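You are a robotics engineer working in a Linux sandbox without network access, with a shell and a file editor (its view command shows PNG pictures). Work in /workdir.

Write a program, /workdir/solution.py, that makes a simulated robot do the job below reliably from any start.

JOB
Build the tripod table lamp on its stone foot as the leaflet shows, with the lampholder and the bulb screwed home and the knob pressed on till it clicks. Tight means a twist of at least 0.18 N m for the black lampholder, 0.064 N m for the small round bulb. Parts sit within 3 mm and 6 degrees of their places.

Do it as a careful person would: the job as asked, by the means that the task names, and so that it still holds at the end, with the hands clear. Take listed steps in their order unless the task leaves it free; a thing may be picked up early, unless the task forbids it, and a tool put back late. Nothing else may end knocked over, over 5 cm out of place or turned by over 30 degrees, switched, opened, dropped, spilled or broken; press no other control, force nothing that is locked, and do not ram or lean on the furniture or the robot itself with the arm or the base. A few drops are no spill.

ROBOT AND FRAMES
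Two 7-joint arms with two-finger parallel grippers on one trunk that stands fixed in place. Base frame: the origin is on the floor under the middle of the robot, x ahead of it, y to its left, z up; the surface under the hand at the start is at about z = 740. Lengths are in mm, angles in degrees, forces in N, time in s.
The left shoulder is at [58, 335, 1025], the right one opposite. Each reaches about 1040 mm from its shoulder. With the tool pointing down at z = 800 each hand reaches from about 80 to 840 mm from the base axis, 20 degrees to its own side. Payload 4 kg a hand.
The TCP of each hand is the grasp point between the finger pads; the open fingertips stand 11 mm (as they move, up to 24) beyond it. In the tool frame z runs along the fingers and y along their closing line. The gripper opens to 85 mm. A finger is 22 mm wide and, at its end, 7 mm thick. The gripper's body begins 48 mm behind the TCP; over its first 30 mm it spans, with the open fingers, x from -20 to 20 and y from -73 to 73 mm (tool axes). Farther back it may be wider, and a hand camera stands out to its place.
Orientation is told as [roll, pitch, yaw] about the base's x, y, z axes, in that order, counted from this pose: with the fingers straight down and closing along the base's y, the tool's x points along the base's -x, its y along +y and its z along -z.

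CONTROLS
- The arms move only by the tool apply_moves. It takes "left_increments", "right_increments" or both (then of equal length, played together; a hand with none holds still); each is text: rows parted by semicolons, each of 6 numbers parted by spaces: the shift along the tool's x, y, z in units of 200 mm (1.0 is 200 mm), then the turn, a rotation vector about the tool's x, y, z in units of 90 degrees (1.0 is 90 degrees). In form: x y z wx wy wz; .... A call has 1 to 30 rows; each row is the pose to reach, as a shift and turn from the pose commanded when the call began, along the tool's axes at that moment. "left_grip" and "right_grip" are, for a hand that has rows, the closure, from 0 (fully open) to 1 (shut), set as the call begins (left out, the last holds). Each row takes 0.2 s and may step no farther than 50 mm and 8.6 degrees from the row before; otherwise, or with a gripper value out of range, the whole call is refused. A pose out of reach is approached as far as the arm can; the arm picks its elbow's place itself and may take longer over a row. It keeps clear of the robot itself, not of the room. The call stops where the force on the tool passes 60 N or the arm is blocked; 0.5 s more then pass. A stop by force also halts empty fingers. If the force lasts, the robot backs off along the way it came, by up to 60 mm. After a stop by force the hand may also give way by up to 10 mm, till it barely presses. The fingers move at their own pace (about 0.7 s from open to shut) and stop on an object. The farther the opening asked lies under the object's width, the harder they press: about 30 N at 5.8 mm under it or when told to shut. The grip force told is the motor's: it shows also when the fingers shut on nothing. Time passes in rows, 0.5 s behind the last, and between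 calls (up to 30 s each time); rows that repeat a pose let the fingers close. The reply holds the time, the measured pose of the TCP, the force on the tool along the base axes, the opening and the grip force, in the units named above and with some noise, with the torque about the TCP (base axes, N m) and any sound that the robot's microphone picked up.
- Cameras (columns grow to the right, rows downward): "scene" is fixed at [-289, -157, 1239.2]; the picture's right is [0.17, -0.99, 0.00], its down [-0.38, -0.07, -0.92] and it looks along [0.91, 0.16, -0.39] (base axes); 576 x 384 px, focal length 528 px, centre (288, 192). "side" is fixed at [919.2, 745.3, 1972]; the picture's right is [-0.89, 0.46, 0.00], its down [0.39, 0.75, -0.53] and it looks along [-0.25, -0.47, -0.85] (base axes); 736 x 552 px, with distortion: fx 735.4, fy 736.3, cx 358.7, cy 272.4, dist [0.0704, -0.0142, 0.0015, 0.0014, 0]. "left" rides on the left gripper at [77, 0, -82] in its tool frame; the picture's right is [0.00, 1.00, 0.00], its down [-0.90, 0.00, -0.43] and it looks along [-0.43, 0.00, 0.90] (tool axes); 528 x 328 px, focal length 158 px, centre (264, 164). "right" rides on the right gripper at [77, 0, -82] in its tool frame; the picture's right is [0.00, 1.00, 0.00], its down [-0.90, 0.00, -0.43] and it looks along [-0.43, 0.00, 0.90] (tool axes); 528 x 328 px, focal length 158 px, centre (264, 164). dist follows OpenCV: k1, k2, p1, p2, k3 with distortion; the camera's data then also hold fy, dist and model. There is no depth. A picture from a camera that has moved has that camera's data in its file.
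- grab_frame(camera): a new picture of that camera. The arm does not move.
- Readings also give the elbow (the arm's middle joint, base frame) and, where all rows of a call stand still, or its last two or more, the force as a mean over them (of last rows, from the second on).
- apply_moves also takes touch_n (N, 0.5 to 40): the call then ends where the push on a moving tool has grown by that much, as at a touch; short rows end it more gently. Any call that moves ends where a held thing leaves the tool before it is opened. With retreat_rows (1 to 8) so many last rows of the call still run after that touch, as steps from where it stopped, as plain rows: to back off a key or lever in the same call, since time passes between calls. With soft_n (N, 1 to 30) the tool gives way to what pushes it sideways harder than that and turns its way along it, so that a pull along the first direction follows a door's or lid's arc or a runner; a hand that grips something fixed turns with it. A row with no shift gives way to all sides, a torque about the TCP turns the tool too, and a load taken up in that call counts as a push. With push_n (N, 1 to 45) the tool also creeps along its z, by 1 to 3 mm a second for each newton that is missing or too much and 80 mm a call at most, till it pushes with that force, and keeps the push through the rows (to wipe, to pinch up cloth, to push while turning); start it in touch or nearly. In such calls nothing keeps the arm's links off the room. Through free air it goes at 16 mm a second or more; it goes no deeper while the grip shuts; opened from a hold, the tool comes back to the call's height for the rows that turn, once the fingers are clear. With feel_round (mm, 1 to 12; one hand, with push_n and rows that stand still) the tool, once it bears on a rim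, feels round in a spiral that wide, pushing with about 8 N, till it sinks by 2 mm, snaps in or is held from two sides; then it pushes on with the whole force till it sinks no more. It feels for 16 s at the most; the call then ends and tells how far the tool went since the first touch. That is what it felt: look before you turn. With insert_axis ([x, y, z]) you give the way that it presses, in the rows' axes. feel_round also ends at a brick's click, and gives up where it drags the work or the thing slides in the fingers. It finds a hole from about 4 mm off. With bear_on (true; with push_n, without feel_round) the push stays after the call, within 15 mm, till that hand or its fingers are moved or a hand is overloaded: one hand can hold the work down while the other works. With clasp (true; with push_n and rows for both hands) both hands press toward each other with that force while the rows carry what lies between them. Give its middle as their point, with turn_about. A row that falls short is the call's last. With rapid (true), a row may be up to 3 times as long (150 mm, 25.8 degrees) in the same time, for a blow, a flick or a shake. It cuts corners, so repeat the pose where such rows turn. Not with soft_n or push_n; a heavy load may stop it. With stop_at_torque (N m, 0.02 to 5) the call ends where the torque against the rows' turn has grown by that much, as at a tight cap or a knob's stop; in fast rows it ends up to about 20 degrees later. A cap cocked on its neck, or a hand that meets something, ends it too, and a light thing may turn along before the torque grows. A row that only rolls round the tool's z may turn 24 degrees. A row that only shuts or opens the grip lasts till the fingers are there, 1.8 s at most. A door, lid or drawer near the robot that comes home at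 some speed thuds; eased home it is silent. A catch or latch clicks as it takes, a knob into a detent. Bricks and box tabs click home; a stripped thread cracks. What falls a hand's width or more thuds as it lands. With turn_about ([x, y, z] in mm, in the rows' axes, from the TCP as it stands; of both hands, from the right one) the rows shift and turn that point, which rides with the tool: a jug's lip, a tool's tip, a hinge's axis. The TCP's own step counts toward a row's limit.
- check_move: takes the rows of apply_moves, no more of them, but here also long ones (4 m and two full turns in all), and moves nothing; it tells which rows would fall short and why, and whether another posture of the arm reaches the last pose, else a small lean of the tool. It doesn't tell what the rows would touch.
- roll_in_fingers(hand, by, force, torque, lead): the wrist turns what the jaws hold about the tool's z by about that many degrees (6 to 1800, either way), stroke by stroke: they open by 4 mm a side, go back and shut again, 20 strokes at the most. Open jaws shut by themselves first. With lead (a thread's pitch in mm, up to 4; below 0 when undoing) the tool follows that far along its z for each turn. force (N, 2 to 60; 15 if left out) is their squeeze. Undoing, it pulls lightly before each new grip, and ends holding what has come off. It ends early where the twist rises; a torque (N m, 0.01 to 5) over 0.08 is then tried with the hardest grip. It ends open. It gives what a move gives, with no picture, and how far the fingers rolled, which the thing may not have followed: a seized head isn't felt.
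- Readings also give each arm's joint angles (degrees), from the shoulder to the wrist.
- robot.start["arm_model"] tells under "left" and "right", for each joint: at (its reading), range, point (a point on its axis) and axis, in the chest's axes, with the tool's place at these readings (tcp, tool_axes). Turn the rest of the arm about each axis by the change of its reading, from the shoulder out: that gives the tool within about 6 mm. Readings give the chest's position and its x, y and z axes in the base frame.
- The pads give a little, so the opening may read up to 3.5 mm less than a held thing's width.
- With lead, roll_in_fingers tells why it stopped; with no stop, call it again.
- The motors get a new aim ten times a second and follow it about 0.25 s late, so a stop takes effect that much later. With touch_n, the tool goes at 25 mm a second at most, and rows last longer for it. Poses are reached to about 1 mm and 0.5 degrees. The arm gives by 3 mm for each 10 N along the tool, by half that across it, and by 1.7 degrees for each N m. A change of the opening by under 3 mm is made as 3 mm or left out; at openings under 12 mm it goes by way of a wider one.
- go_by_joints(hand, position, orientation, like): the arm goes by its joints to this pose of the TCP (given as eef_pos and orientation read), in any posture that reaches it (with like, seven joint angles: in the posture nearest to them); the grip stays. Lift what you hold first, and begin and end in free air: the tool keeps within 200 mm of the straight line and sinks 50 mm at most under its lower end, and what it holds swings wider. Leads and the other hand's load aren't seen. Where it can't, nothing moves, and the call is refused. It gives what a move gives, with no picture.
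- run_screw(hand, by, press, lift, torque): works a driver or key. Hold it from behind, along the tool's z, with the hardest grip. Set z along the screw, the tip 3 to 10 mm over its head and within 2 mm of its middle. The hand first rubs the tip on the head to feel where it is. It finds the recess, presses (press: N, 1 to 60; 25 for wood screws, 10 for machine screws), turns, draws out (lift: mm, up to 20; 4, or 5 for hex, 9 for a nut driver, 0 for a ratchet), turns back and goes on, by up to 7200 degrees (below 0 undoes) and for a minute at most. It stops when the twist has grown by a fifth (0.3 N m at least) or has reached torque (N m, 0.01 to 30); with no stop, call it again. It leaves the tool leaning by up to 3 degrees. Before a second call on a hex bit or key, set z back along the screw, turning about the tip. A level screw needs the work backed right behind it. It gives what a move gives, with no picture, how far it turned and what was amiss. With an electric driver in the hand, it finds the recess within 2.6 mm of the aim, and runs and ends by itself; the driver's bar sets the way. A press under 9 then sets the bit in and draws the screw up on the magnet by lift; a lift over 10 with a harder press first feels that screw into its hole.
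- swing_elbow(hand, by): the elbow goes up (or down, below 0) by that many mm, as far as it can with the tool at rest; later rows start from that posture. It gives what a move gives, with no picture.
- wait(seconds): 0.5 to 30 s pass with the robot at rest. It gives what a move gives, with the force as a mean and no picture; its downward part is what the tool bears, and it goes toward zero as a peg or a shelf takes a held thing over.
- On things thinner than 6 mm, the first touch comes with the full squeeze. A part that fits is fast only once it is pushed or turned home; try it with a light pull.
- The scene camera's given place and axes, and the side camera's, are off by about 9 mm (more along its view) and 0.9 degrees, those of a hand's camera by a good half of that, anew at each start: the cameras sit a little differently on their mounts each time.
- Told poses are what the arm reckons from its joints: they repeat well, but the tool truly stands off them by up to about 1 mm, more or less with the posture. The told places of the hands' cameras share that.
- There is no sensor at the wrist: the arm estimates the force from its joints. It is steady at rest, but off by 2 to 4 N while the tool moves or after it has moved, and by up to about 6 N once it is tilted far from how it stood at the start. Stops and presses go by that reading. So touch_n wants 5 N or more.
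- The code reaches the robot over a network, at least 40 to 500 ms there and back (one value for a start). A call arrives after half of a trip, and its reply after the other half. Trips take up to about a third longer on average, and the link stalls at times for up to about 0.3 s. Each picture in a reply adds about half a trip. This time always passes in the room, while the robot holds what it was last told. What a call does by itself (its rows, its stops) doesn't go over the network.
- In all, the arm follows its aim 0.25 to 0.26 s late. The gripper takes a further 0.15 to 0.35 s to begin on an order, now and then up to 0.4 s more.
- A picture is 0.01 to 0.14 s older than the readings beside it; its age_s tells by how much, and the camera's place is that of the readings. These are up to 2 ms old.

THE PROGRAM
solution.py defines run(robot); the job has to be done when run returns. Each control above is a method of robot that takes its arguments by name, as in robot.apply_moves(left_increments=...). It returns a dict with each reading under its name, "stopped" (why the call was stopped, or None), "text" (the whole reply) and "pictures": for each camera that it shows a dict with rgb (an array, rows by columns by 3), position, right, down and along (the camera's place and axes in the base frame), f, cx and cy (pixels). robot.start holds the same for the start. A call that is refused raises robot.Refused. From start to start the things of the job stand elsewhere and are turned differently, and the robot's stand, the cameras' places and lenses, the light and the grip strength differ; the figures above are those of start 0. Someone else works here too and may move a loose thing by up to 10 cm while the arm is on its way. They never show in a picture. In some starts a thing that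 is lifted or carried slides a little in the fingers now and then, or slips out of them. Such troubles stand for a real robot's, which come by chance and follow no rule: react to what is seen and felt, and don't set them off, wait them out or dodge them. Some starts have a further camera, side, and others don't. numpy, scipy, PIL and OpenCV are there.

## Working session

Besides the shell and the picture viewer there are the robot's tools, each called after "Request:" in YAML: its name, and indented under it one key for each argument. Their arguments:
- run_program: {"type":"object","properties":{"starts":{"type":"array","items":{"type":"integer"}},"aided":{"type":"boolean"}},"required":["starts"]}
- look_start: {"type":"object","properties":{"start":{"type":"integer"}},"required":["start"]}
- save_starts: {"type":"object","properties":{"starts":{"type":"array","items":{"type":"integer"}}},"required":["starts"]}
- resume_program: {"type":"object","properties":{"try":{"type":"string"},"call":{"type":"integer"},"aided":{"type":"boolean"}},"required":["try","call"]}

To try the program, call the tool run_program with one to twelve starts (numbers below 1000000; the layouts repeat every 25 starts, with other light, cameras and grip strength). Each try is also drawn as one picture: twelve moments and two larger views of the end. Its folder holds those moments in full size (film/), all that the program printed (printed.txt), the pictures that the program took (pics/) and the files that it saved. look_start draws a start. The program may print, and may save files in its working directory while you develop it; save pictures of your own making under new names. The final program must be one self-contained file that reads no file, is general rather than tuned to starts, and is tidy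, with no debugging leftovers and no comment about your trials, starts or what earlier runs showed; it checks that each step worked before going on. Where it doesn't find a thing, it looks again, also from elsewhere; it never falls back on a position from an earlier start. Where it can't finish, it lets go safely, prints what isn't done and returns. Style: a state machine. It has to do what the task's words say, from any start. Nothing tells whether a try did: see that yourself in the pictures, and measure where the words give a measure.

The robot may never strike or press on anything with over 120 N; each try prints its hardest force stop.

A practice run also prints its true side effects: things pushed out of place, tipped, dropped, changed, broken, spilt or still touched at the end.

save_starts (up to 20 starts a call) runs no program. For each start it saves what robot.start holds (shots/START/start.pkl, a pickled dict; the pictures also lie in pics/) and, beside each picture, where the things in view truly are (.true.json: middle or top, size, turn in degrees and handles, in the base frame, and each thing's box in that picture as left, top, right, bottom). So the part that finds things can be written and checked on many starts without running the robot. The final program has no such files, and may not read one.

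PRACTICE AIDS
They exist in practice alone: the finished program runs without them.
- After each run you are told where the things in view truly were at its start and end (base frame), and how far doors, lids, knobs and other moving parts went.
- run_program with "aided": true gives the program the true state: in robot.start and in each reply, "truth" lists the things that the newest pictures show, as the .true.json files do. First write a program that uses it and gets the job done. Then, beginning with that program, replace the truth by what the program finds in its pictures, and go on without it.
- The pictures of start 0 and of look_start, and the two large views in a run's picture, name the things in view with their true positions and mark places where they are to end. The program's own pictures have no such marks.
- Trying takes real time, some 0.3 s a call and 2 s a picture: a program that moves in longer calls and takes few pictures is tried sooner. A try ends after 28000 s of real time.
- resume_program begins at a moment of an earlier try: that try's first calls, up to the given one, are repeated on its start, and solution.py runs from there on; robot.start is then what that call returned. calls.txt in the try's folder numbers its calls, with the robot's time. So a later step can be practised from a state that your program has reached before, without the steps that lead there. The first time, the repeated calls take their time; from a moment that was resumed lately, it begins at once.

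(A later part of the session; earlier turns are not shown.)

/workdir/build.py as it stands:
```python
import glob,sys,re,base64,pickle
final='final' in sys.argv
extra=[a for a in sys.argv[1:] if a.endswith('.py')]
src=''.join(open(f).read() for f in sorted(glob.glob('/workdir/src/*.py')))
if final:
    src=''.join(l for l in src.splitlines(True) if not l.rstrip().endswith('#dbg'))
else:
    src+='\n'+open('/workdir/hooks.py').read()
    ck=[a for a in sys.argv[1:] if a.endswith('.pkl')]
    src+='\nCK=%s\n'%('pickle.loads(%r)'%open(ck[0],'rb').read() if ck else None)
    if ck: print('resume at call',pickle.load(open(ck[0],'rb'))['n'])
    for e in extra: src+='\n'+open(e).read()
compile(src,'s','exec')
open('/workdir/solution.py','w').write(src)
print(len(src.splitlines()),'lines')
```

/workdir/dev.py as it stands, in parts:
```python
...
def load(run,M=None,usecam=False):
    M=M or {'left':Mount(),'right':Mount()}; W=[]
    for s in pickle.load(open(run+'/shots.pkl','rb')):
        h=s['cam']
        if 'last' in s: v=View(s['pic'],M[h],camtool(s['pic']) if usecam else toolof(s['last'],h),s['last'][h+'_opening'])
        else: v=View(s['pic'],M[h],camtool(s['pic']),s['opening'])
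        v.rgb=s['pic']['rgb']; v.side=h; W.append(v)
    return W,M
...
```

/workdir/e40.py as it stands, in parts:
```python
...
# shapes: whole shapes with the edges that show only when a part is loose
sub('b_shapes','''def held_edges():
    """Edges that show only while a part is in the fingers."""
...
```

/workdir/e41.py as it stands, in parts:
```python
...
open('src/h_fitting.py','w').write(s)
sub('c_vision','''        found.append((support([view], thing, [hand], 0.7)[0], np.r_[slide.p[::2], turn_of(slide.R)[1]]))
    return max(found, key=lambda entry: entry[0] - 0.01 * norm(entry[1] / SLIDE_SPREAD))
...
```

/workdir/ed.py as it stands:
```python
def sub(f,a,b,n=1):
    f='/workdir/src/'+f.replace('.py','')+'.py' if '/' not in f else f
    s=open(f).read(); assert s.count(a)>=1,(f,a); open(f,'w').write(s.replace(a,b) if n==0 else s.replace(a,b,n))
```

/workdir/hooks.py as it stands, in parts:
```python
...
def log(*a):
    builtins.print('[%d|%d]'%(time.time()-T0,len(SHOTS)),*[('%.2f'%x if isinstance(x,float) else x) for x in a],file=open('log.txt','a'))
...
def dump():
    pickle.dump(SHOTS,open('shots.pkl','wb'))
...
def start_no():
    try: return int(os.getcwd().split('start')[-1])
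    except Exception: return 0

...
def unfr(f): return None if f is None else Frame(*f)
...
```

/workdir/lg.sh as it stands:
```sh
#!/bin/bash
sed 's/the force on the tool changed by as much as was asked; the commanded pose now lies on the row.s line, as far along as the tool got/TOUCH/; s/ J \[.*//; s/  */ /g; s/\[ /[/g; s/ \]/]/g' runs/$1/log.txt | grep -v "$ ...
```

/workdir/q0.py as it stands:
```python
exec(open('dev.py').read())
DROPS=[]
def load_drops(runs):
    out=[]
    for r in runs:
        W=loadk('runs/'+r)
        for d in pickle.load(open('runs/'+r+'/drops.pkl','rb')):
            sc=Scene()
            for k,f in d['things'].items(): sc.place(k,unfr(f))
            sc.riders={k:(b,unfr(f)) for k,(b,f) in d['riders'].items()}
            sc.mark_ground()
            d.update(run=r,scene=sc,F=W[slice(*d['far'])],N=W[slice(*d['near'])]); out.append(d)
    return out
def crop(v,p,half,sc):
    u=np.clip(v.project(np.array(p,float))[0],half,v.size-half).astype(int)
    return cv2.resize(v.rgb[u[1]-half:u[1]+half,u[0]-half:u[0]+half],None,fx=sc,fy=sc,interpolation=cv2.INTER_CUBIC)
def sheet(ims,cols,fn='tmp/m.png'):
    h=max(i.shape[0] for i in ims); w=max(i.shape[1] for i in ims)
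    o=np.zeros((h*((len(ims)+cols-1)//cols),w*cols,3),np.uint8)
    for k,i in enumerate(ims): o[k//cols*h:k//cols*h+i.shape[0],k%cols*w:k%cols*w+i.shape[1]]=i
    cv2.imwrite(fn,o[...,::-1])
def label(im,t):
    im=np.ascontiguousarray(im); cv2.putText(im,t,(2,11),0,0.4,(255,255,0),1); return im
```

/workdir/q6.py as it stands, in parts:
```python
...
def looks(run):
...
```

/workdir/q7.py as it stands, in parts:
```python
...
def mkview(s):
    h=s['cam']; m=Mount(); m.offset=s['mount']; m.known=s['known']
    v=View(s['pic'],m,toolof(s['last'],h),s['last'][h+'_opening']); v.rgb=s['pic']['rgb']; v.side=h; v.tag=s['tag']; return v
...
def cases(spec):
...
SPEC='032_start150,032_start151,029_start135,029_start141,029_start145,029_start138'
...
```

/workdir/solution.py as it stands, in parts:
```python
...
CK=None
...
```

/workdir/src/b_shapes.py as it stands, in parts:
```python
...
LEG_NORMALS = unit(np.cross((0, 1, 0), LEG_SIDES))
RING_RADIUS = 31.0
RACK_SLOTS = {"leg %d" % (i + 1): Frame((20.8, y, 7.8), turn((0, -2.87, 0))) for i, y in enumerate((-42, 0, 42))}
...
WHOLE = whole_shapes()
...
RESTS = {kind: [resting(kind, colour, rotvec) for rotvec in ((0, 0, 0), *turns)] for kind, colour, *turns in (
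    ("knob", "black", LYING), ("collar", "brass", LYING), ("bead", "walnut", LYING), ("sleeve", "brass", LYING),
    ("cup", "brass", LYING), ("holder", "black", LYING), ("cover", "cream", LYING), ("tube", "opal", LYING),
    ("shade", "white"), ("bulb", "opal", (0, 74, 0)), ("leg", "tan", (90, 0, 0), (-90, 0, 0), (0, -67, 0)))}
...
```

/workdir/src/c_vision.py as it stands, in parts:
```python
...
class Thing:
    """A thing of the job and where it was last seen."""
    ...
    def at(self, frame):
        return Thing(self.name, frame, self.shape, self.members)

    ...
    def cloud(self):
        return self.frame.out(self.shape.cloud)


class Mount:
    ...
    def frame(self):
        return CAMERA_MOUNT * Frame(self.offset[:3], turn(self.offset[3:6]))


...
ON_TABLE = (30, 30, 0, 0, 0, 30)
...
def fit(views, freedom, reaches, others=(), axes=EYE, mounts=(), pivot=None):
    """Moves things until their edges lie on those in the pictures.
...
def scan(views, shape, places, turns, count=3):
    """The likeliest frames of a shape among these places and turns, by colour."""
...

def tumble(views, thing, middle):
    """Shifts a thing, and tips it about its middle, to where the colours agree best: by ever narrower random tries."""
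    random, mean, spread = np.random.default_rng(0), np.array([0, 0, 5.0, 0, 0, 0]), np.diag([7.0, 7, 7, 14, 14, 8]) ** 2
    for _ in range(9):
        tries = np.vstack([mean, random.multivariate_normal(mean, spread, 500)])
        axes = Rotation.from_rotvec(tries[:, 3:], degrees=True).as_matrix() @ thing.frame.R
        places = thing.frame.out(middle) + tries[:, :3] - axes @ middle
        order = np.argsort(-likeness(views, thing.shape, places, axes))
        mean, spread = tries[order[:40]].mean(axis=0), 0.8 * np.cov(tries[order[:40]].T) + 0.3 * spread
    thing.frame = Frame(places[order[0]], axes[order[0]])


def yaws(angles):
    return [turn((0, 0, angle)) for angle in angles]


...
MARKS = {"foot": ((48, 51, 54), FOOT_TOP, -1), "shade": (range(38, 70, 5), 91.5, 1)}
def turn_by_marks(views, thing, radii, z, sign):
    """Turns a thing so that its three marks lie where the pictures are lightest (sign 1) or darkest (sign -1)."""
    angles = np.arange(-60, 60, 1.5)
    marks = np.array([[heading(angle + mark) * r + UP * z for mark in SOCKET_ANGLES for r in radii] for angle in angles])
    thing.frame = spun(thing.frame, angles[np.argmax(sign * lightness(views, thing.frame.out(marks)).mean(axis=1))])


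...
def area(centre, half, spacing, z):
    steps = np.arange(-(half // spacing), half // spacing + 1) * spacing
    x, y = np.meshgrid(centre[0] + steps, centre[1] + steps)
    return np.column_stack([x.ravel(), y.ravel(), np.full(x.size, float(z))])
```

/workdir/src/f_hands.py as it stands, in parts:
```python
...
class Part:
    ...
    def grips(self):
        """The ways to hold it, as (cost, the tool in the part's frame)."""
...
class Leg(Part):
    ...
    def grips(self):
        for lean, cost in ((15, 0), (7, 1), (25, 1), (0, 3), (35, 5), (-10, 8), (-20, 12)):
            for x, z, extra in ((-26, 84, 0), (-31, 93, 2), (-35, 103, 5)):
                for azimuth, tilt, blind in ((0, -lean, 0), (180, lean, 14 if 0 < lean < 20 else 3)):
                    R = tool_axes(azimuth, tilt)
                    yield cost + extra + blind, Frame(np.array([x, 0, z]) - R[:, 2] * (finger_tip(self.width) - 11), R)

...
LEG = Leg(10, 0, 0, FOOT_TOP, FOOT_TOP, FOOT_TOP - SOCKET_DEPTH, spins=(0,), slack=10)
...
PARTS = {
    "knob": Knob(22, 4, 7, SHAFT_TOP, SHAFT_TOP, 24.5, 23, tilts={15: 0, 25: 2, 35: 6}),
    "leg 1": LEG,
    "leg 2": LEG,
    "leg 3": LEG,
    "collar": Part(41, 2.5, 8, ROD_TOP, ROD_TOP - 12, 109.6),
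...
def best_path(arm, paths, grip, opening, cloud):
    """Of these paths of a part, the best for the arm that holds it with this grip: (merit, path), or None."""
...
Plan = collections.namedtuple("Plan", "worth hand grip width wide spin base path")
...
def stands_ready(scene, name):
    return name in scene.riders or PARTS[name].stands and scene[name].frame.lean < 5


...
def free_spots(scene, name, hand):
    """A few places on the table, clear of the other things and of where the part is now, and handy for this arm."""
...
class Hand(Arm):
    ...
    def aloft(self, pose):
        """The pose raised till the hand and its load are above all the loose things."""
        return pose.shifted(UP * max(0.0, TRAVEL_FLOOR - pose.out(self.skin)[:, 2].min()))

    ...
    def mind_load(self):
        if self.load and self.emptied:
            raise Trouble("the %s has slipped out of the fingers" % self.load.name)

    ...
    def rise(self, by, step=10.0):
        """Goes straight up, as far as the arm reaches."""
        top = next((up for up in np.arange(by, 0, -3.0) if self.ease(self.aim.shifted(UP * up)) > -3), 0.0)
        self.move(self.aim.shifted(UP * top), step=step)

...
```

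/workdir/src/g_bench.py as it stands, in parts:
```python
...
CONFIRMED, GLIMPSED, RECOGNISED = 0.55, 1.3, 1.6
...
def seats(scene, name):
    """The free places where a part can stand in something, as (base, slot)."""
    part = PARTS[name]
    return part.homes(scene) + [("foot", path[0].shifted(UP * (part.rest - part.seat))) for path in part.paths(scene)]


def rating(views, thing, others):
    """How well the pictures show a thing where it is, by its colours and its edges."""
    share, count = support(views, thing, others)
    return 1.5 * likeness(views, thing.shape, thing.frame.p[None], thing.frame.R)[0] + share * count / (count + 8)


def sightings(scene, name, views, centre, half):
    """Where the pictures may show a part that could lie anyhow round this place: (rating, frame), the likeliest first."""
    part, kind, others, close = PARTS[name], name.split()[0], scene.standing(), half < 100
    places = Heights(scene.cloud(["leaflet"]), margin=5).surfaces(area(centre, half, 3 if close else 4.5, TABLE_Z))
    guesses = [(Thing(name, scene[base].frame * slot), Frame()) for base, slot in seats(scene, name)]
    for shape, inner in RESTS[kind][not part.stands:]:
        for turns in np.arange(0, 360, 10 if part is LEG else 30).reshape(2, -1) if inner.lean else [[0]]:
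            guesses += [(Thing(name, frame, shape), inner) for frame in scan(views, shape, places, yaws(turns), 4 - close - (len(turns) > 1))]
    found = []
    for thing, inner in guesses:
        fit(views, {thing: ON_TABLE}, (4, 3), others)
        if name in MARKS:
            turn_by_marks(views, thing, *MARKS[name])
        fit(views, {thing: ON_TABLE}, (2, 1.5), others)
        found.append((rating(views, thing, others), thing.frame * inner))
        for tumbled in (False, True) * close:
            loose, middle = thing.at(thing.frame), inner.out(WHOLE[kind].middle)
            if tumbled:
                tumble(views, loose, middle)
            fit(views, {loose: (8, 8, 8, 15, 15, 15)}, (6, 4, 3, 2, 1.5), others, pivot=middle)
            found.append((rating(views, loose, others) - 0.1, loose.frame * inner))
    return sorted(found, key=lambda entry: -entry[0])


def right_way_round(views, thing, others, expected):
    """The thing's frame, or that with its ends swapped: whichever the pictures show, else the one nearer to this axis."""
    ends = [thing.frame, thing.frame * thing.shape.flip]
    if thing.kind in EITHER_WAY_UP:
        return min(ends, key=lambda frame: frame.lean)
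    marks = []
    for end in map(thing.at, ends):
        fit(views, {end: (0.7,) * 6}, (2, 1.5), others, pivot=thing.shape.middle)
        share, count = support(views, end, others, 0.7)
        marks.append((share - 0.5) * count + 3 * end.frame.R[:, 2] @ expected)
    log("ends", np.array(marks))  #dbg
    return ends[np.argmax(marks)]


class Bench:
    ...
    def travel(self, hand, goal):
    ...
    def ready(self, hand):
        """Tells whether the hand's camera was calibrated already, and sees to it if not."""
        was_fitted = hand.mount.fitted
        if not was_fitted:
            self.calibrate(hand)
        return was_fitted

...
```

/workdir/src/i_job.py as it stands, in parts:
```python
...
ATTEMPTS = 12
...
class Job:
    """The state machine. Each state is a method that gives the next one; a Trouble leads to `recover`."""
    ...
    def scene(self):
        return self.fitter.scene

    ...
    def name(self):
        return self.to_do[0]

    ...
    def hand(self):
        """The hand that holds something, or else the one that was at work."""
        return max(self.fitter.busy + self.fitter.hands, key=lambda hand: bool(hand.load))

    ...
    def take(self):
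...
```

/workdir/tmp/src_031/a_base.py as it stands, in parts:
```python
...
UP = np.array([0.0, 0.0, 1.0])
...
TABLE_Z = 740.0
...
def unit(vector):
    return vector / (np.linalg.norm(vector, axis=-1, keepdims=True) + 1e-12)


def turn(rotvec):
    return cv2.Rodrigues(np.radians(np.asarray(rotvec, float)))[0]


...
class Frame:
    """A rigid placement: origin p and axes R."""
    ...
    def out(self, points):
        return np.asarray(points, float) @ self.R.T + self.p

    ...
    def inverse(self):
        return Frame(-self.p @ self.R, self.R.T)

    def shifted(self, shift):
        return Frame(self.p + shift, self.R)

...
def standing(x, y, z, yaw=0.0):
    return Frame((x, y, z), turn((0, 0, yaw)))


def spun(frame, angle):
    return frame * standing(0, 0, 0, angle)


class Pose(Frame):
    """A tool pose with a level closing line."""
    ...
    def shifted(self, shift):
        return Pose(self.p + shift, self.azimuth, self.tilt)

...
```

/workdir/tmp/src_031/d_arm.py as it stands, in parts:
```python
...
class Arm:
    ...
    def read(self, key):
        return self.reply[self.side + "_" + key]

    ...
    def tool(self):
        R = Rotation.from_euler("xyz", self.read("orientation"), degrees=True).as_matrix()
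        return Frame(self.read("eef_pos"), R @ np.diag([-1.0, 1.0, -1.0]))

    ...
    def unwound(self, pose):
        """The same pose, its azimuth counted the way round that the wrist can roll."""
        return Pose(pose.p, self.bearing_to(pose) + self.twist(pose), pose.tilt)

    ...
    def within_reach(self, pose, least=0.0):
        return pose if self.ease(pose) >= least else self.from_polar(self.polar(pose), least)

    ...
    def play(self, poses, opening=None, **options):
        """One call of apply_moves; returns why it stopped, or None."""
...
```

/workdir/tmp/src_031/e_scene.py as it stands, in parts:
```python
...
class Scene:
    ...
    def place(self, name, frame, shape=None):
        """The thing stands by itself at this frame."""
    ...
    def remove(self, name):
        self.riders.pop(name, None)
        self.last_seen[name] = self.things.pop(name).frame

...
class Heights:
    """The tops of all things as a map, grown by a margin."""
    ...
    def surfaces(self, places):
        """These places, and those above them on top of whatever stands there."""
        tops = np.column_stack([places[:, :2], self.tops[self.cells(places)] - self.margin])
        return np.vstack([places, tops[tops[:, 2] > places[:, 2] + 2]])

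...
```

```bash
cd /workdir; python3 - <<'EOF'
from ed import sub
s=open('/workdir/src/g_bench.py').read()
a=s.index('def sightings('); b=s.index('def right_way_round(')
new='''def variants(views, thing, inner):
    """A thing that may be propped up on something: as guessed, tipped to suit the colours, and a leg rolled over from there too."""
    yield thing.at(thing.frame)
    tipped = thing.at(tumbled(views, thing, inner.out(WHOLE[thing.kind].middle)))
    yield tipped
    if thing.kind == "leg":
        yield thing.at(tipped.frame * inner * LEG_ROLL * inner.inverse())


def sightings(scene, name, views, centre, half):
    """Where the pictures may show a part that could lie anyhow round this place: (rating, frame), the likeliest first."""
    part, kind, others, close = PARTS[name], name.split()[0], scene.standing(), half < 100
    places = Heights(scene.cloud(["leaflet"]), margin=5).surfaces(area(centre, half, 3 if close else 4.5, TABLE_Z))
    guesses = [(Thing(name, scene[base].frame * slot), Frame()) for base, slot in seats(scene, name)]
    for shape, inner in RESTS[kind][not part.stands:]:
        for turns in np.arange(0, 360, 10 if part is LEG else 30).reshape(2, -1) if inner.lean else [[0]]:
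            guesses += [(Thing(name, frame, shape), inner) for frame in scan(views, shape, places, yaws(turns), 4 - close - (len(turns) > 1))]
    found = []
    for thing, inner in guesses:
        fit(views, {thing: ON_TABLE}, (4, 3), others)
        if name in MARKS:
            turn_by_marks(views, thing, *MARKS[name])
        fit(views, {thing: ON_TABLE}, (2, 1.5), others)
        found.append((rating(views, thing, others), thing.frame * inner))
        for loose in variants(views, thing, inner) if close else ():
            fit(views, {loose: (8, 8, 8, 15, 15, 15)}, (6, 4, 3, 2, 1.5), others, pivot=inner.out(WHOLE[kind].middle))
            found.append((rating(views, loose, others) - 0.05, loose.frame * inner))
    return sorted(found, key=lambda entry: -entry[0])


'''
open('/workdir/src/g_bench.py','w').write(s[:a]+new+s[b:])
sub('c_vision','''def tumble(views, thing, middle):
    """Shifts a thing, and tips it about its middle, to where the colours agree best: by ever narrower random tries."""''','''def tumbled(views, thing, middle):
    """A thing's frame, shifted and tipped about its middle to where the colours agree best: by ever narrower random tries."""''')
sub('c_vision','''    thing.frame = Frame(places[order[0]], axes[order[0]])''','''    return Frame(places[order[0]], axes[order[0]])''')
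sub('b_shapes','''RING_RADIUS = 31.0''','''LEG_ROLL = Frame((0, 0, 17.5), turn(180 * unit(np.array([-41.0, 0, 81])))) * Frame((0, 0, -17.5))
RING_RADIUS = 31.0''')
EOF
OMP_NUM_THREADS=1 timeout 570 python3 q7.py 032_start150,032_start151;  cat > q11.py <<'EOF'
exec(open('q7.py').read().split("if __name__")[0])
C=cases(SPEC.split(',')); ims=[]
for i in (0,16,11,31,19,7,30):
    d=C[i]; N=[mkview(s) for s in d['S']]
    for v in N[:3]: ims.append(label(crop(v,d['p'],30,4.5),'%d %s'%(i,d['name'])))
sheet(ims,6)
EOF
python3 q11.py
```

```text
 0 150 knob    tilt   0 | q 1.77 sup 0.80/102 lean 177 err [0.1 0.5 0.2] ends [13.81 19.58] 3s <<<
 1 150 leg 1   tilt   0 | q 2.19 sup 0.65/198 lean 0 err [0.3 0.9 0. ] ends [26.16 20.65] 8s 
 2 150 leg 3   tilt 126 | q 1.58 sup 0.84/186 lean 126 err [1.4 1.  1.1] ends [50.23 44.19] 9s 
 3 150 leg 3   tilt 126 | q 1.70 sup 0.83/185 lean 127 err [1.4 0.8 0.7] ends [51.94 52.94] 8s 
 4 151 leg 1   tilt 101 | q 1.82 sup 0.73/150 lean 103 err [-0.   0.2 -0.3] ends [33.01 33.49] 8s 
 5 151 leg 1   tilt 101 | q 1.81 sup 0.83/160 lean 103 err [-0.1  0.2  0.3] ends [43.68 43.89] 8s 
```

View /workdir/tmp/m.png

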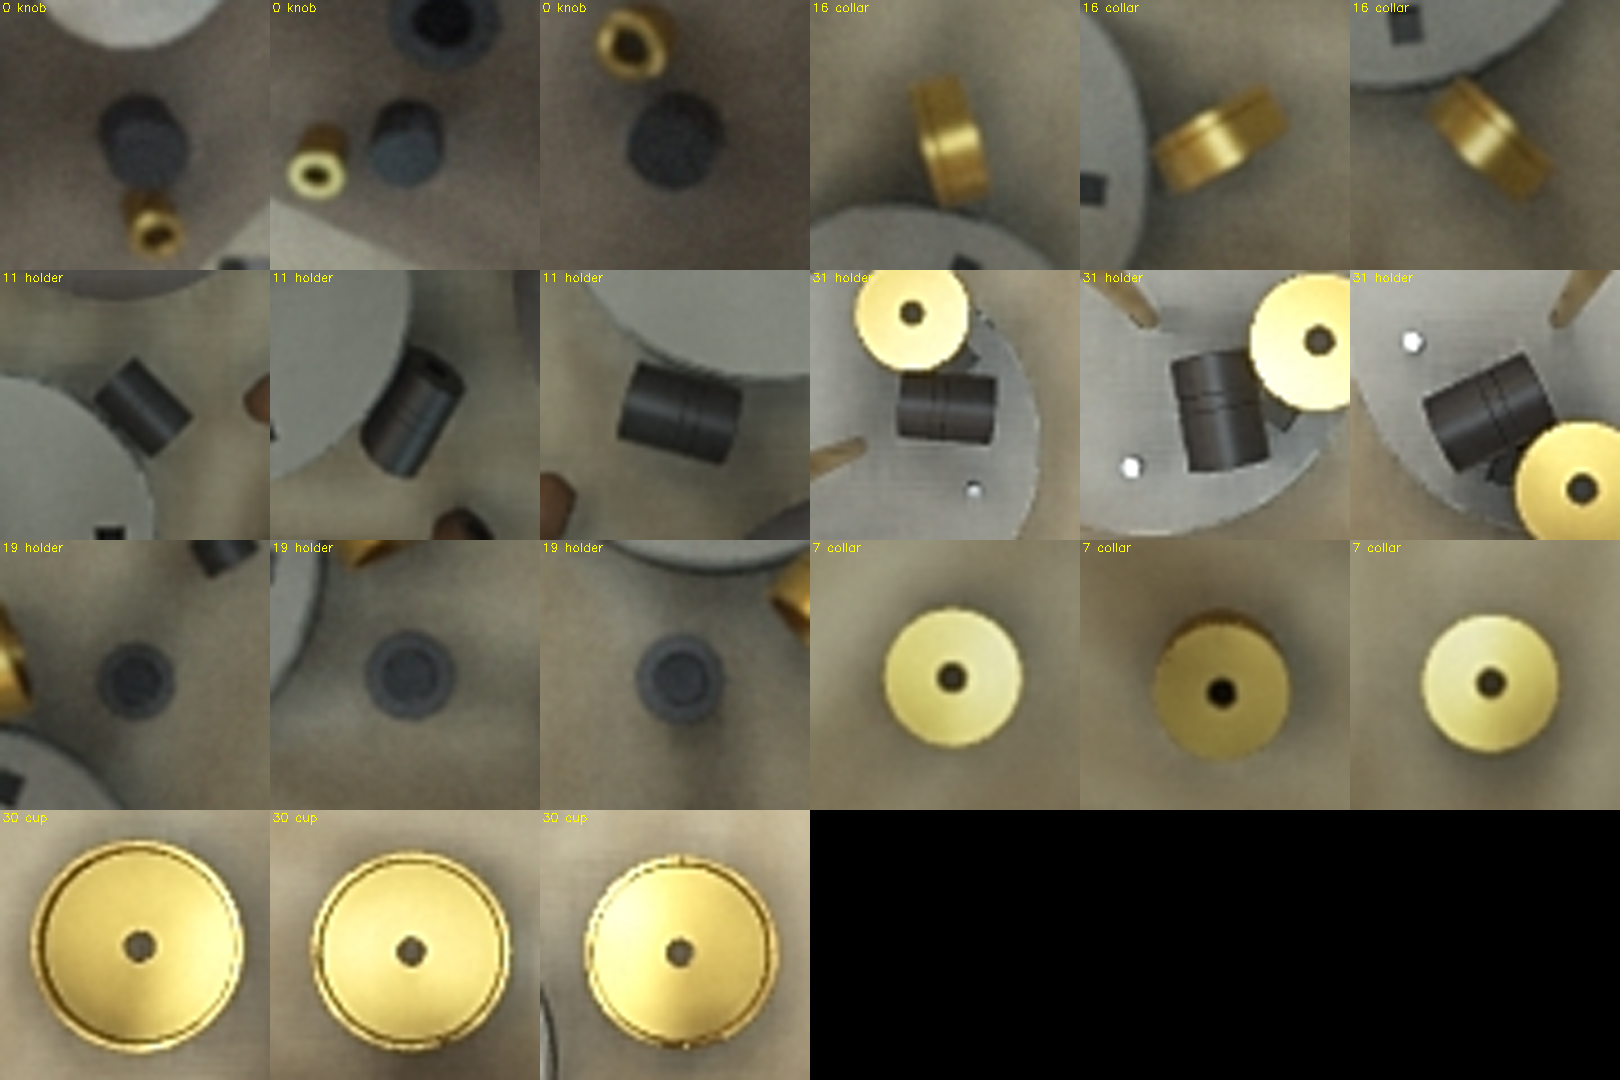

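```bash
cd /workdir; python3 - <<'EOF'
from ed import sub
sub('g_bench','CONFIRMED, GLIMPSED, RECOGNISED = 0.55, 1.3, 1.6','CONFIRMED, GLIMPSED, RECOGNISED, UNMISTAKABLE = 0.55, 1.3, 1.45, 1.6')
sub('g_bench','if hand.load and quality > RECOGNISED:','if hand.load and quality > UNMISTAKABLE:')
EOF
cat > x11.py <<'EOF'
NO=start_no(); RNG=np.random.default_rng(NO)
LIST=['knob','collar','cup','holder'] if NO%2==0 else ['leg 1','bulb','leg 2','leg 3']
if CK: LIST=CK['plain']['to_do']
STAGE=dict.fromkeys(LIST,0)
if CK: STAGE[LIST[0]]=2
_rwr=right_way_round
def right_way_round(views,thing,others,expected):
    f=_rwr(views,thing,others,expected)
    return max([thing.frame,thing.frame*thing.shape.flip],key=lambda f:f.R[:,2]@expected) if thing.kind in('knob','collar','cup','holder') else f
def site(J):
    J.to_do=[n for n in LIST if STAGE[n]<3]; J.sited=True; return J.choose
Job.site=site
_choose=Job.choose
def choose(J):
    n=J.name; sc=J.scene; B=J.fitter
    if J.failures>=ATTEMPTS: STAGE[n]=2
    if stands_ready(sc,n) or J.failures>=ATTEMPTS:
        if STAGE[n]==2:
            log('DONE',n,J.failures); STAGE[n]=3; J.to_do.pop(0); J.failures=0
            return J.choose if J.to_do else J.finish
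        if PARTS[n].stands:
            STAGE[n]+=1; log('FLIP BELIEF',n); sc.place(n,sc[n].frame*WHOLE[n].flip,WHOLE[n]); J.failures=0
        else:
            part=PARTS[n]; cloud=sc.cloud([n]); th=sc[n]
            lifts=[[spun(th.frame,s).shifted(UP*z) for z in (0,35)] for s in part.spins]
            ways=[(best_path(h,lifts,g,part.wide,cloud),c,h,g) for c,g in part.grips() for h in B.hands]
            J.plan=P=max([Plan(w[0]-c,h,g,part.width,part.wide,w[1][0].yaw-th.frame.yaw,'foot',None) for w,c,h,g in ways if w],key=lambda p:p.worth)
            if not B.ready(P.hand): return J.choose
            h=P.hand; B.take(n,P); sc.remove(n); h.rise(30,step=6); STAGE[n]=2; g=h.aim
            q=free_spots(sc,n,h)[RNG.integers(3)]
            B.travel(h,h.aloft(h.within_reach(h.unwound(Pose(np.r_[q[:2],g.p[2]],g.azimuth,g.tilt)),5)))
            h.play([h.aim],min(85,P.width+8)); h.play([h.aim],0); log('DROP',n,h.tool.p); h.mind_load()
    return _choose(J)
choose.__name__='choose'; Job.choose=choose
EOF
python3 build.py x11.py
```

```text
2588 lines
```

Request:
run_program:
  starts: [160,161]
  aided: true

```text
start 160: the program ran to its end; ended at 2320 s after 810 calls; force stops 0; side effects: none; picture: runs/033_start160/film.png
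truly, at the start (base frame, mm): stone lamp foot middle [494.0, 356.0, 825.0], turned 103.0 degrees; oak lamp leg middle [274.0, 523.0, 804.0], turned -79.0 degrees; oak lamp leg middle [315.0, 531.0, 804.0], turned -79.0 degrees; oak lamp leg middle [356.0, 539.0, 804.0], turned -79.0 degrees; brass leg collar middle [509.0, 530.0, 748.0], turned -93.0 degrees; walnut bead middle [256.0, 289.0, 766.0], turned -81.0 degrees; brass neck sleeve middle [266.0, 230.0, 766.0], turned -81.0 degrees; brass lamp cup middle [383.0, 682.0, 746.0], turned 118.0 degrees; cream cover sleeve middle [319.0, 300.0, 774.0], turned -81.0 degrees; opal diffuser tube middle [275.0, 385.0, 786.0], turned 7.0 degrees; navy lampshade middle [466.0, 176.0, 787.0], turned -179.0 degrees; black lampholder middle [329.0, 241.0, 775.0], turned -81.0 degrees; small round bulb middle [339.0, 181.0, 779.0], turned -81.0 degrees; black dimmer knob middle [276.0, 171.0, 766.0], turned -81.0 degrees; leg rack middle [316.0, 529.0, 751.0], turned -79.0 degrees; lamp leaflet middle [714.0, 460.0, 873.0], turned -96.0 degrees
truly, at the end (base frame, mm): stone lamp foot middle [494.0, 356.0, 825.0], turned 103.0 degrees; oak lamp leg middle [274.0, 523.0, 804.0], turned -79.0 degrees; oak lamp leg middle [315.0, 531.0, 804.0], turned -79.0 degrees; oak lamp leg middle [356.0, 539.0, 804.0], turned -79.0 degrees; brass leg collar middle [525.0, 520.0, 748.0], turned -25.0 degrees; walnut bead middle [256.0, 289.0, 766.0], turned -81.0 degrees; brass neck sleeve middle [266.0, 230.0, 766.0], turned -81.0 degrees; brass lamp cup middle [449.0, 550.0, 746.0], turned 82.0 degrees; cream cover sleeve middle [319.0, 300.0, 774.0], turned -81.0 degrees; opal diffuser tube middle [275.0, 385.0, 786.0], turned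 7.0 degrees; navy lampshade middle [466.0, 176.0, 787.0], turned -179.0 degrees; black lampholder middle [555.0, 595.0, 757.0], turned -27.0 degrees; small round bulb middle [339.0, 181.0, 779.0], turned -81.0 degrees; black dimmer knob middle [606.0, 652.0, 748.0], turned 100.0 degrees; leg rack middle [316.0, 529.0, 751.0], turned -79.0 degrees
The lamp is built.

start 161: the program ran to its end; ended at 161 s after 64 calls; force stops 0; side effects: none; picture: runs/033_start161/film.png
truly, at the start (base frame, mm): stone lamp foot middle [496.0, 365.0, 825.0], turned -178.0 degrees; oak lamp leg middle [281.0, 404.0, 804.0], turned -51.0 degrees; oak lamp leg middle [314.0, 431.0, 804.0], turned -51.0 degrees; oak lamp leg middle [347.0, 457.0, 804.0], turned -51.0 degrees; brass leg collar middle [495.0, 551.0, 748.0], turned -63.0 degrees; walnut bead middle [265.0, 242.0, 766.0], turned -84.0 degrees; brass neck sleeve middle [271.0, 183.0, 766.0], turned -84.0 degrees; brass lamp cup middle [417.0, 651.0, 746.0], turned -68.0 degrees; cream cover sleeve middle [329.0, 249.0, 774.0], turned -84.0 degrees; opal diffuser tube middle [312.0, 616.0, 786.0], turned -86.0 degrees; navy lampshade middle [589.0, 148.0, 787.0], turned -110.0 degrees; black lampholder middle [335.0, 189.0, 775.0], turned -84.0 degrees; small round bulb middle [341.0, 129.0, 779.0], turned -84.0 degrees; black dimmer knob middle [277.0, 123.0, 766.0], turned -84.0 degrees; lamp fittings board middle [303.0, 186.0, 753.0], turned -84.0 degrees; leg rack middle [316.0, 428.0, 751.0], turned -51.0 degrees
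truly, at the end (base frame, mm): stone lamp foot middle [496.0, 365.0, 825.0], turned -178.0 degrees; oak lamp leg middle [398.0, 275.0, 749.0], turned -48.0 degrees; oak lamp leg middle [314.0, 430.0, 804.0], turned -51.0 degrees; oak lamp leg middle [347.0, 457.0, 804.0], turned -51.0 degrees; brass leg collar middle [495.0, 551.0, 748.0], turned -63.0 degrees; walnut bead middle [265.0, 242.0, 766.0], turned -84.0 degrees; brass neck sleeve middle [271.0, 183.0, 766.0], turned -84.0 degrees; brass lamp cup middle [417.0, 651.0, 746.0], turned -68.0 degrees; cream cover sleeve middle [329.0, 249.0, 774.0], turned -84.0 degrees; opal diffuser tube middle [312.0, 616.0, 786.0], turned -86.0 degrees; navy lampshade middle [589.0, 148.0, 787.0], turned -110.0 degrees; black lampholder middle [335.0, 189.0, 775.0], turned -84.0 degrees; small round bulb middle [341.0, 129.0, 779.0], turned -84.0 degrees; black dimmer knob middle [277.0, 123.0, 766.0], turned -84.0 degrees; lamp fittings board middle [303.0, 186.0, 753.0], turned -84.0 degrees; leg rack middle [316.0, 428.0, 751.0], turned -51.0 degrees
```

```bash
cd /workdir; ./lg.sh 033_start160 "confirm\|offset\|cal \|find\|site\|overview\|mount\|shaft\|=====\|track" 150; ./lg.sh 033_start161 "confirm\|offset\|cal \|find\|site\|overview\|mount\|shaft" 170 | tail -22
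```

```text
[65|10] FLIP BELIEF knob
[84|10] retrieve knob to None [491.76 646.97 750.69] lean 90 pick -25.00 put 65.00 width 22 worth -64.49
[106|12] grasp knob op 22.00 off [-0.12 -0.74 0.31] [0.05 0. 0.1]
[160|17] examine knob 1.73 [493.84 637.25 751.78] lean 94.6 axis [0.51 -0.85 -0.08]
[160|17] true [493. 636. 751.] tilt 86 yaw -140.00 err [0.84 1.25 0.78]
[160|17] ends [29.41 23.64]
[161|17] retrieve knob to None [570.31 595.82 740.] lean 0 pick -29.63 put 65.00 width 22 worth -17.93
[181|19] grasp knob op 22.00 off [-0.39 0.2 -0.82] [0.17 0.17 -0.38]
[233|24] examine knob 1.90 [571.11 595.43 749.22] lean 3.5 axis [-0.02 -0.06 1.]
[233|24] true [571. 594. 748.] tilt 180 yaw 145.00 err [0.11 1.43 1.22]
[233|24] ends [32.49 33.06]
[233|24] FLIP BELIEF knob
[262|24] retrieve knob to None [481.54 618.83 750.69] lean 90 pick 52.38 put -35.00 width 22 worth -55.25
[299|26] grasp knob op 21.60 off [0.08 0.16 0.19] [1.09 -0.12 1.88]
[370|31] examine knob 1.71 [480.56 627.22 751.41] lean 92.6 axis [0.23 -0.97 -0.05]
[370|31] true [480. 626. 751.] tilt 86 yaw -160.00 err [0.56 1.22 0.41]
[371|31] ends [18.19 21.07]
[372|31] retrieve knob to None [555.31 610.82 740.] lean 0 pick -22.38 put 65.00 width 22 worth -16.92
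[392|33] grasp knob op 22.00 off [0.05 -0.07 -0.03] [-0.82 0.02 0.41]
[460|38] examine knob 1.71 [606.91 653.22 747.95] lean 2.4 axis [-0.04 -0.02 1.]
[460|38] true [606. 652. 748.] tilt 0 yaw 100.00 err [0.91 1.22 -0.05]
[460|38] ends [33.78 28.25]
[460|38] DONE knob 2
[460|38] FLIP BELIEF collar
[483|38] retrieve collar to None [491.36 647.66 759.81] lean 90 pick -25.00 put 65.00 width 41 worth -51.90
[508|40] grasp collar op 40.80 off [-0.24 -0.24 0.34] [0.02 0.1 -0.18]
[562|45] examine collar 1.85 [491.75 639.16 760.66] lean 87.7 axis [-0.5 0.86 0.04]
[562|45] true [491. 638. 760.] tilt 90 yaw -150.00 err [0.75 1.16 0.66]
[562|45] ends [53.52 46.39]
[563|45] retrieve collar to None [450.31 550.82 740.] lean 0 pick 57.30 put -35.00 width 41 worth -15.12
[583|47] grasp collar op 39.60 off [0.49 0.95 0.27] [1.77 -0.2 2.73]
[659|52] examine collar 1.58 [449.65 549.3 737.87] lean 21.1 axis [0.05 0.36 0.93]
[659|52] true [450. 551. 748.] tilt 180 yaw 135.00 err [-0.35 -1.7 -10.13]
[659|52] ends [-0.38 -10.69]
[662|52] retrieve collar to None [510.31 640.82 740.] lean 0 pick -16.07 put 5.00 width 41 worth -6.42
[675|54] TROUBLE the collar is not where it was
[722|58] examine collar 1.56 [450.22 551.75 747.9] lean 0.0 axis [0. 0. 1.]
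[722|58] true [450. 551. 748.] tilt 180 yaw 135.00 err [0.22 0.75 -0.1]
[722|58] ends [34.53 49.77]
[722|58] FLIP BELIEF collar
[736|58] retrieve collar to None [506.36 647.66 759.81] lean 90 pick -25.00 put 65.00 width 41 worth -50.72
[761|60] grasp collar op 39.60 off [-0.23 0.15 -0.22] [-0.1 -0.1 0.]
[828|65] examine collar 1.85 [510.56 641.56 759.81] lean 90.0 axis [0.51 -0.86 0.]
[828|65] true [510. 640. 760.] tilt 90 yaw 30.00 err [0.56 1.56 -0.19]
[828|65] ends [60.24 31.89]
[829|65] retrieve collar to None [525.31 520.82 740.] lean 0 pick 55.00 put -35.00 width 41 worth -12.31
[847|67] grasp collar op 39.60 off [0.01 -0.38 0.23] [-0.04 0.1 -0.12]
[906|72] examine collar 2.25 [525.32 520.93 747.9] lean 0.0 axis [0. 0. 1.]
[906|72] true [525. 520. 748.] tilt 0 yaw -25.00 err [0.32 0.93 -0.1]
[906|72] ends [91.55 72.55]
[906|72] DONE collar 2
[907|72] FLIP BELIEF cup
[931|72] retrieve cup to None [492.29 631.06 770.31] lean 90 pick -25.00 put 65.00 width 62 worth -53.93
[960|74] grasp cup op 62.00 off [0.14 0.23 0.3] [-0.07 0.1 0.27]
[1023|79] examine cup 1.65 [491.74 623.6 771.9] lean 90.7 axis [-0.5 0.86 -0.01]
[1023|79] true [491. 623. 771.] tilt 90 yaw 30.00 err [0.74 0.6 0.9]
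[1023|79] ends [90.41 94.02]
[1024|79] retrieve cup to None [390.31 670.82 740.] lean 0 pick 54.34 put -35.00 width 62 worth -14.36
[1042|81] grasp cup op 62.40 off [0.36 0.23 0.38] [-0.16 -0.16 0.11]
[1111|86] examine cup 1.98 [389.92 671.4 747.17] lean 0.7 axis [-0.01 0. 1.]
[1111|86] true [390. 670. 746.] tilt 180 yaw -104.00 err [-0.08 1.4 1.17]
[1111|86] ends [70.75 86.84]
[1111|86] FLIP BELIEF cup
[1134|86] retrieve cup to None [507.29 631.06 770.31] lean 90 pick -24.31 put 65.00 width 62 worth -53.30
[1169|88] grasp cup op 61.60 off [-0.28 -0.11 0.14] [0.2 0.09 0.09]
[1245|93] examine cup 1.61 [509.16 625.88 772.52] lean 91.1 axis [0.51 -0.86 -0.02]
[1245|93] true [509. 624. 771.] tilt 90 yaw -150.00 err [0.16 1.88 1.52]
[1245|93] ends [105.5 86.37]
[1246|93] retrieve cup to None [450.31 550.82 740.] lean 0 pick 56.14 put -35.00 width 62 worth -13.79
[1262|95] grasp cup op 61.60 off [0.24 -0.42 0.16] [-0.02 -0.16 0.08]
[1312|100] examine cup 1.78 [449.71 550.86 746.05] lean 0.0 axis [0. 0. 1.]
[1312|100] true [449. 550. 746.] tilt 0 yaw 82.00 err [0.71 0.86 0.05]
[1312|100] ends [90.6 56.28]
[1312|100] DONE cup 2
[1312|100] FLIP BELIEF holder
[1331|100] retrieve holder to None [501.81 655.54 752.46] lean 90 pick -25.00 put 65.00 width 26 worth -59.64
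[1352|102] grasp holder op 25.60 off [0.16 -0.17 0.08] [0.02 0.1 -0.17]
[1402|107] examine holder 1.96 [510.7 640.22 753.27] lean 89.4 axis [0.5 -0.86 0.01]
[1402|107] true [510. 639. 753.] tilt 90 yaw -150.00 err [0.7 1.22 0.27]
[1403|107] ends [67.45 61.52]
[1403|107] retrieve holder to None [570.31 580.82 740.] lean 0 pick -24.39 put 65.00 width 26 worth -9.82
[1420|109] grasp holder op 25.60 off [-0.43 0.35 0.43] [-0.03 0.01 0.12]
[1468|114] examine holder 1.74 [570.56 581.75 757.] lean 0.0 axis [0. 0. 1.]
[1468|114] true [570. 581. 757.] tilt 180 yaw -116.00 err [0.56 0.75 0.]
[1468|114] ends [55.88 49.85]
[1469|114] FLIP BELIEF holder
[1490|114] retrieve holder to None [486.81 655.54 752.46] lean 90 pick -25.00 put 65.00 width 26 worth -51.57
[1510|116] grasp holder op 25.60 off [-0.93 0.2 -0.29] [-0.06 0.2 0.09]
[1558|121] examine holder 1.92 [491.2 639.04 753.4] lean 90.6 axis [-0.5 0.87 -0.01]
[1558|121] true [491. 638. 753.] tilt 90 yaw 30.00 err [0.2 1.04 0.4]
[1558|121] ends [50.46 59.47]
[1559|121] retrieve holder to None [555.31 595.82 740.] lean 0 pick -24.37 put 65.00 width 26 worth -10.63
[1574|123] grasp holder op 25.60 off [-0.48 0.07 -0.34] [-1.92 0.03 0.93]
[1618|128] examine holder 1.67 [555.94 595.98 757.] lean 0.0 axis [0. 0. 1.]
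[1618|128] true [555. 595. 757.] tilt 0 yaw -27.00 err [0.94 0.98 0.]
[1618|128] ends [42.87 37.32]
[1618|128] DONE holder 2
[1623|128] END []
[81|12] grasp leg 1 op 10.00 off [-0.29 0.1 0.24] [0.04 -0.03 -0.15]
[89|12] DROP leg 1 [450. 215.1 1035.7]
[89|12] TROUBLE the leg 1 has slipped out of the fingers
[89|12] Traceback (most recent call last):
 File "solution.py", line 2549, in run
 try: J.run()
 ~~~~~^^
 File "solution.py", line 2281, in run
 checkpoint(self, state) #dbg
 ~~~~~~~~~~^^^^^^^^^^^^^
 File "solution.py", line 2513, in checkpoint
 plan=P and (P.worth,P.hand.side,fr(P.grip),P.width,P.wide,P.spin,P.base,[fr(f) for f in P.path]),whole=[k for k,t in B.scene.things.items() if t.shape is WHOLE.get(t.kin
 ^^^^^^
TypeError: 'NoneType' object is not iterable

[89|12] END ['leg 1', 'bulb', 'leg 2', 'leg 3']
```

```bash
cd /workdir; sed -i "s/'foot',None) for w,c,h,g/'foot',[]) for w,c,h,g/" x11.py; cat > q11.py <<'EOF'
exec(open('q7.py').read().split("if __name__")[0])
import types
S=pickle.load(open('runs/033_start160/shots.pkl','rb')); o=[]
for d in pickle.load(open('runs/033_start160/looks.pkl','rb')):
    d.update(p=np.array(d['true']['centre']),guess=unfr(d['frame']).out(WHOLE[d['name'].split()[0]].middle),S=S[slice(*d['shots'])],run='033_start160'); o.append(d)
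pickle.dump(o,open('tmp/cases/033_start160.pkl','wb'))
ims=[]
for i,d in enumerate(o):
    if d['true']['tilt'] not in(0,180) or i==6: continue
    N=[mkview(s) for s in d['S']]; h={'knob':22,'holder':30,'collar':34,'cup':44}[d['name']]
    for v in N:
        c=crop(v,d['p'],h,236/2/h).astype(float)
        if d['name'] in('knob','holder'): c=np.clip(c*2,0,255)
        ims.append(label(c.astype(np.uint8),'%d %s %d'%(i,d['name'],d['true']['tilt'])))
sheet(ims,8)
EOF
python3 q11.py
```

```text
(no output)
```

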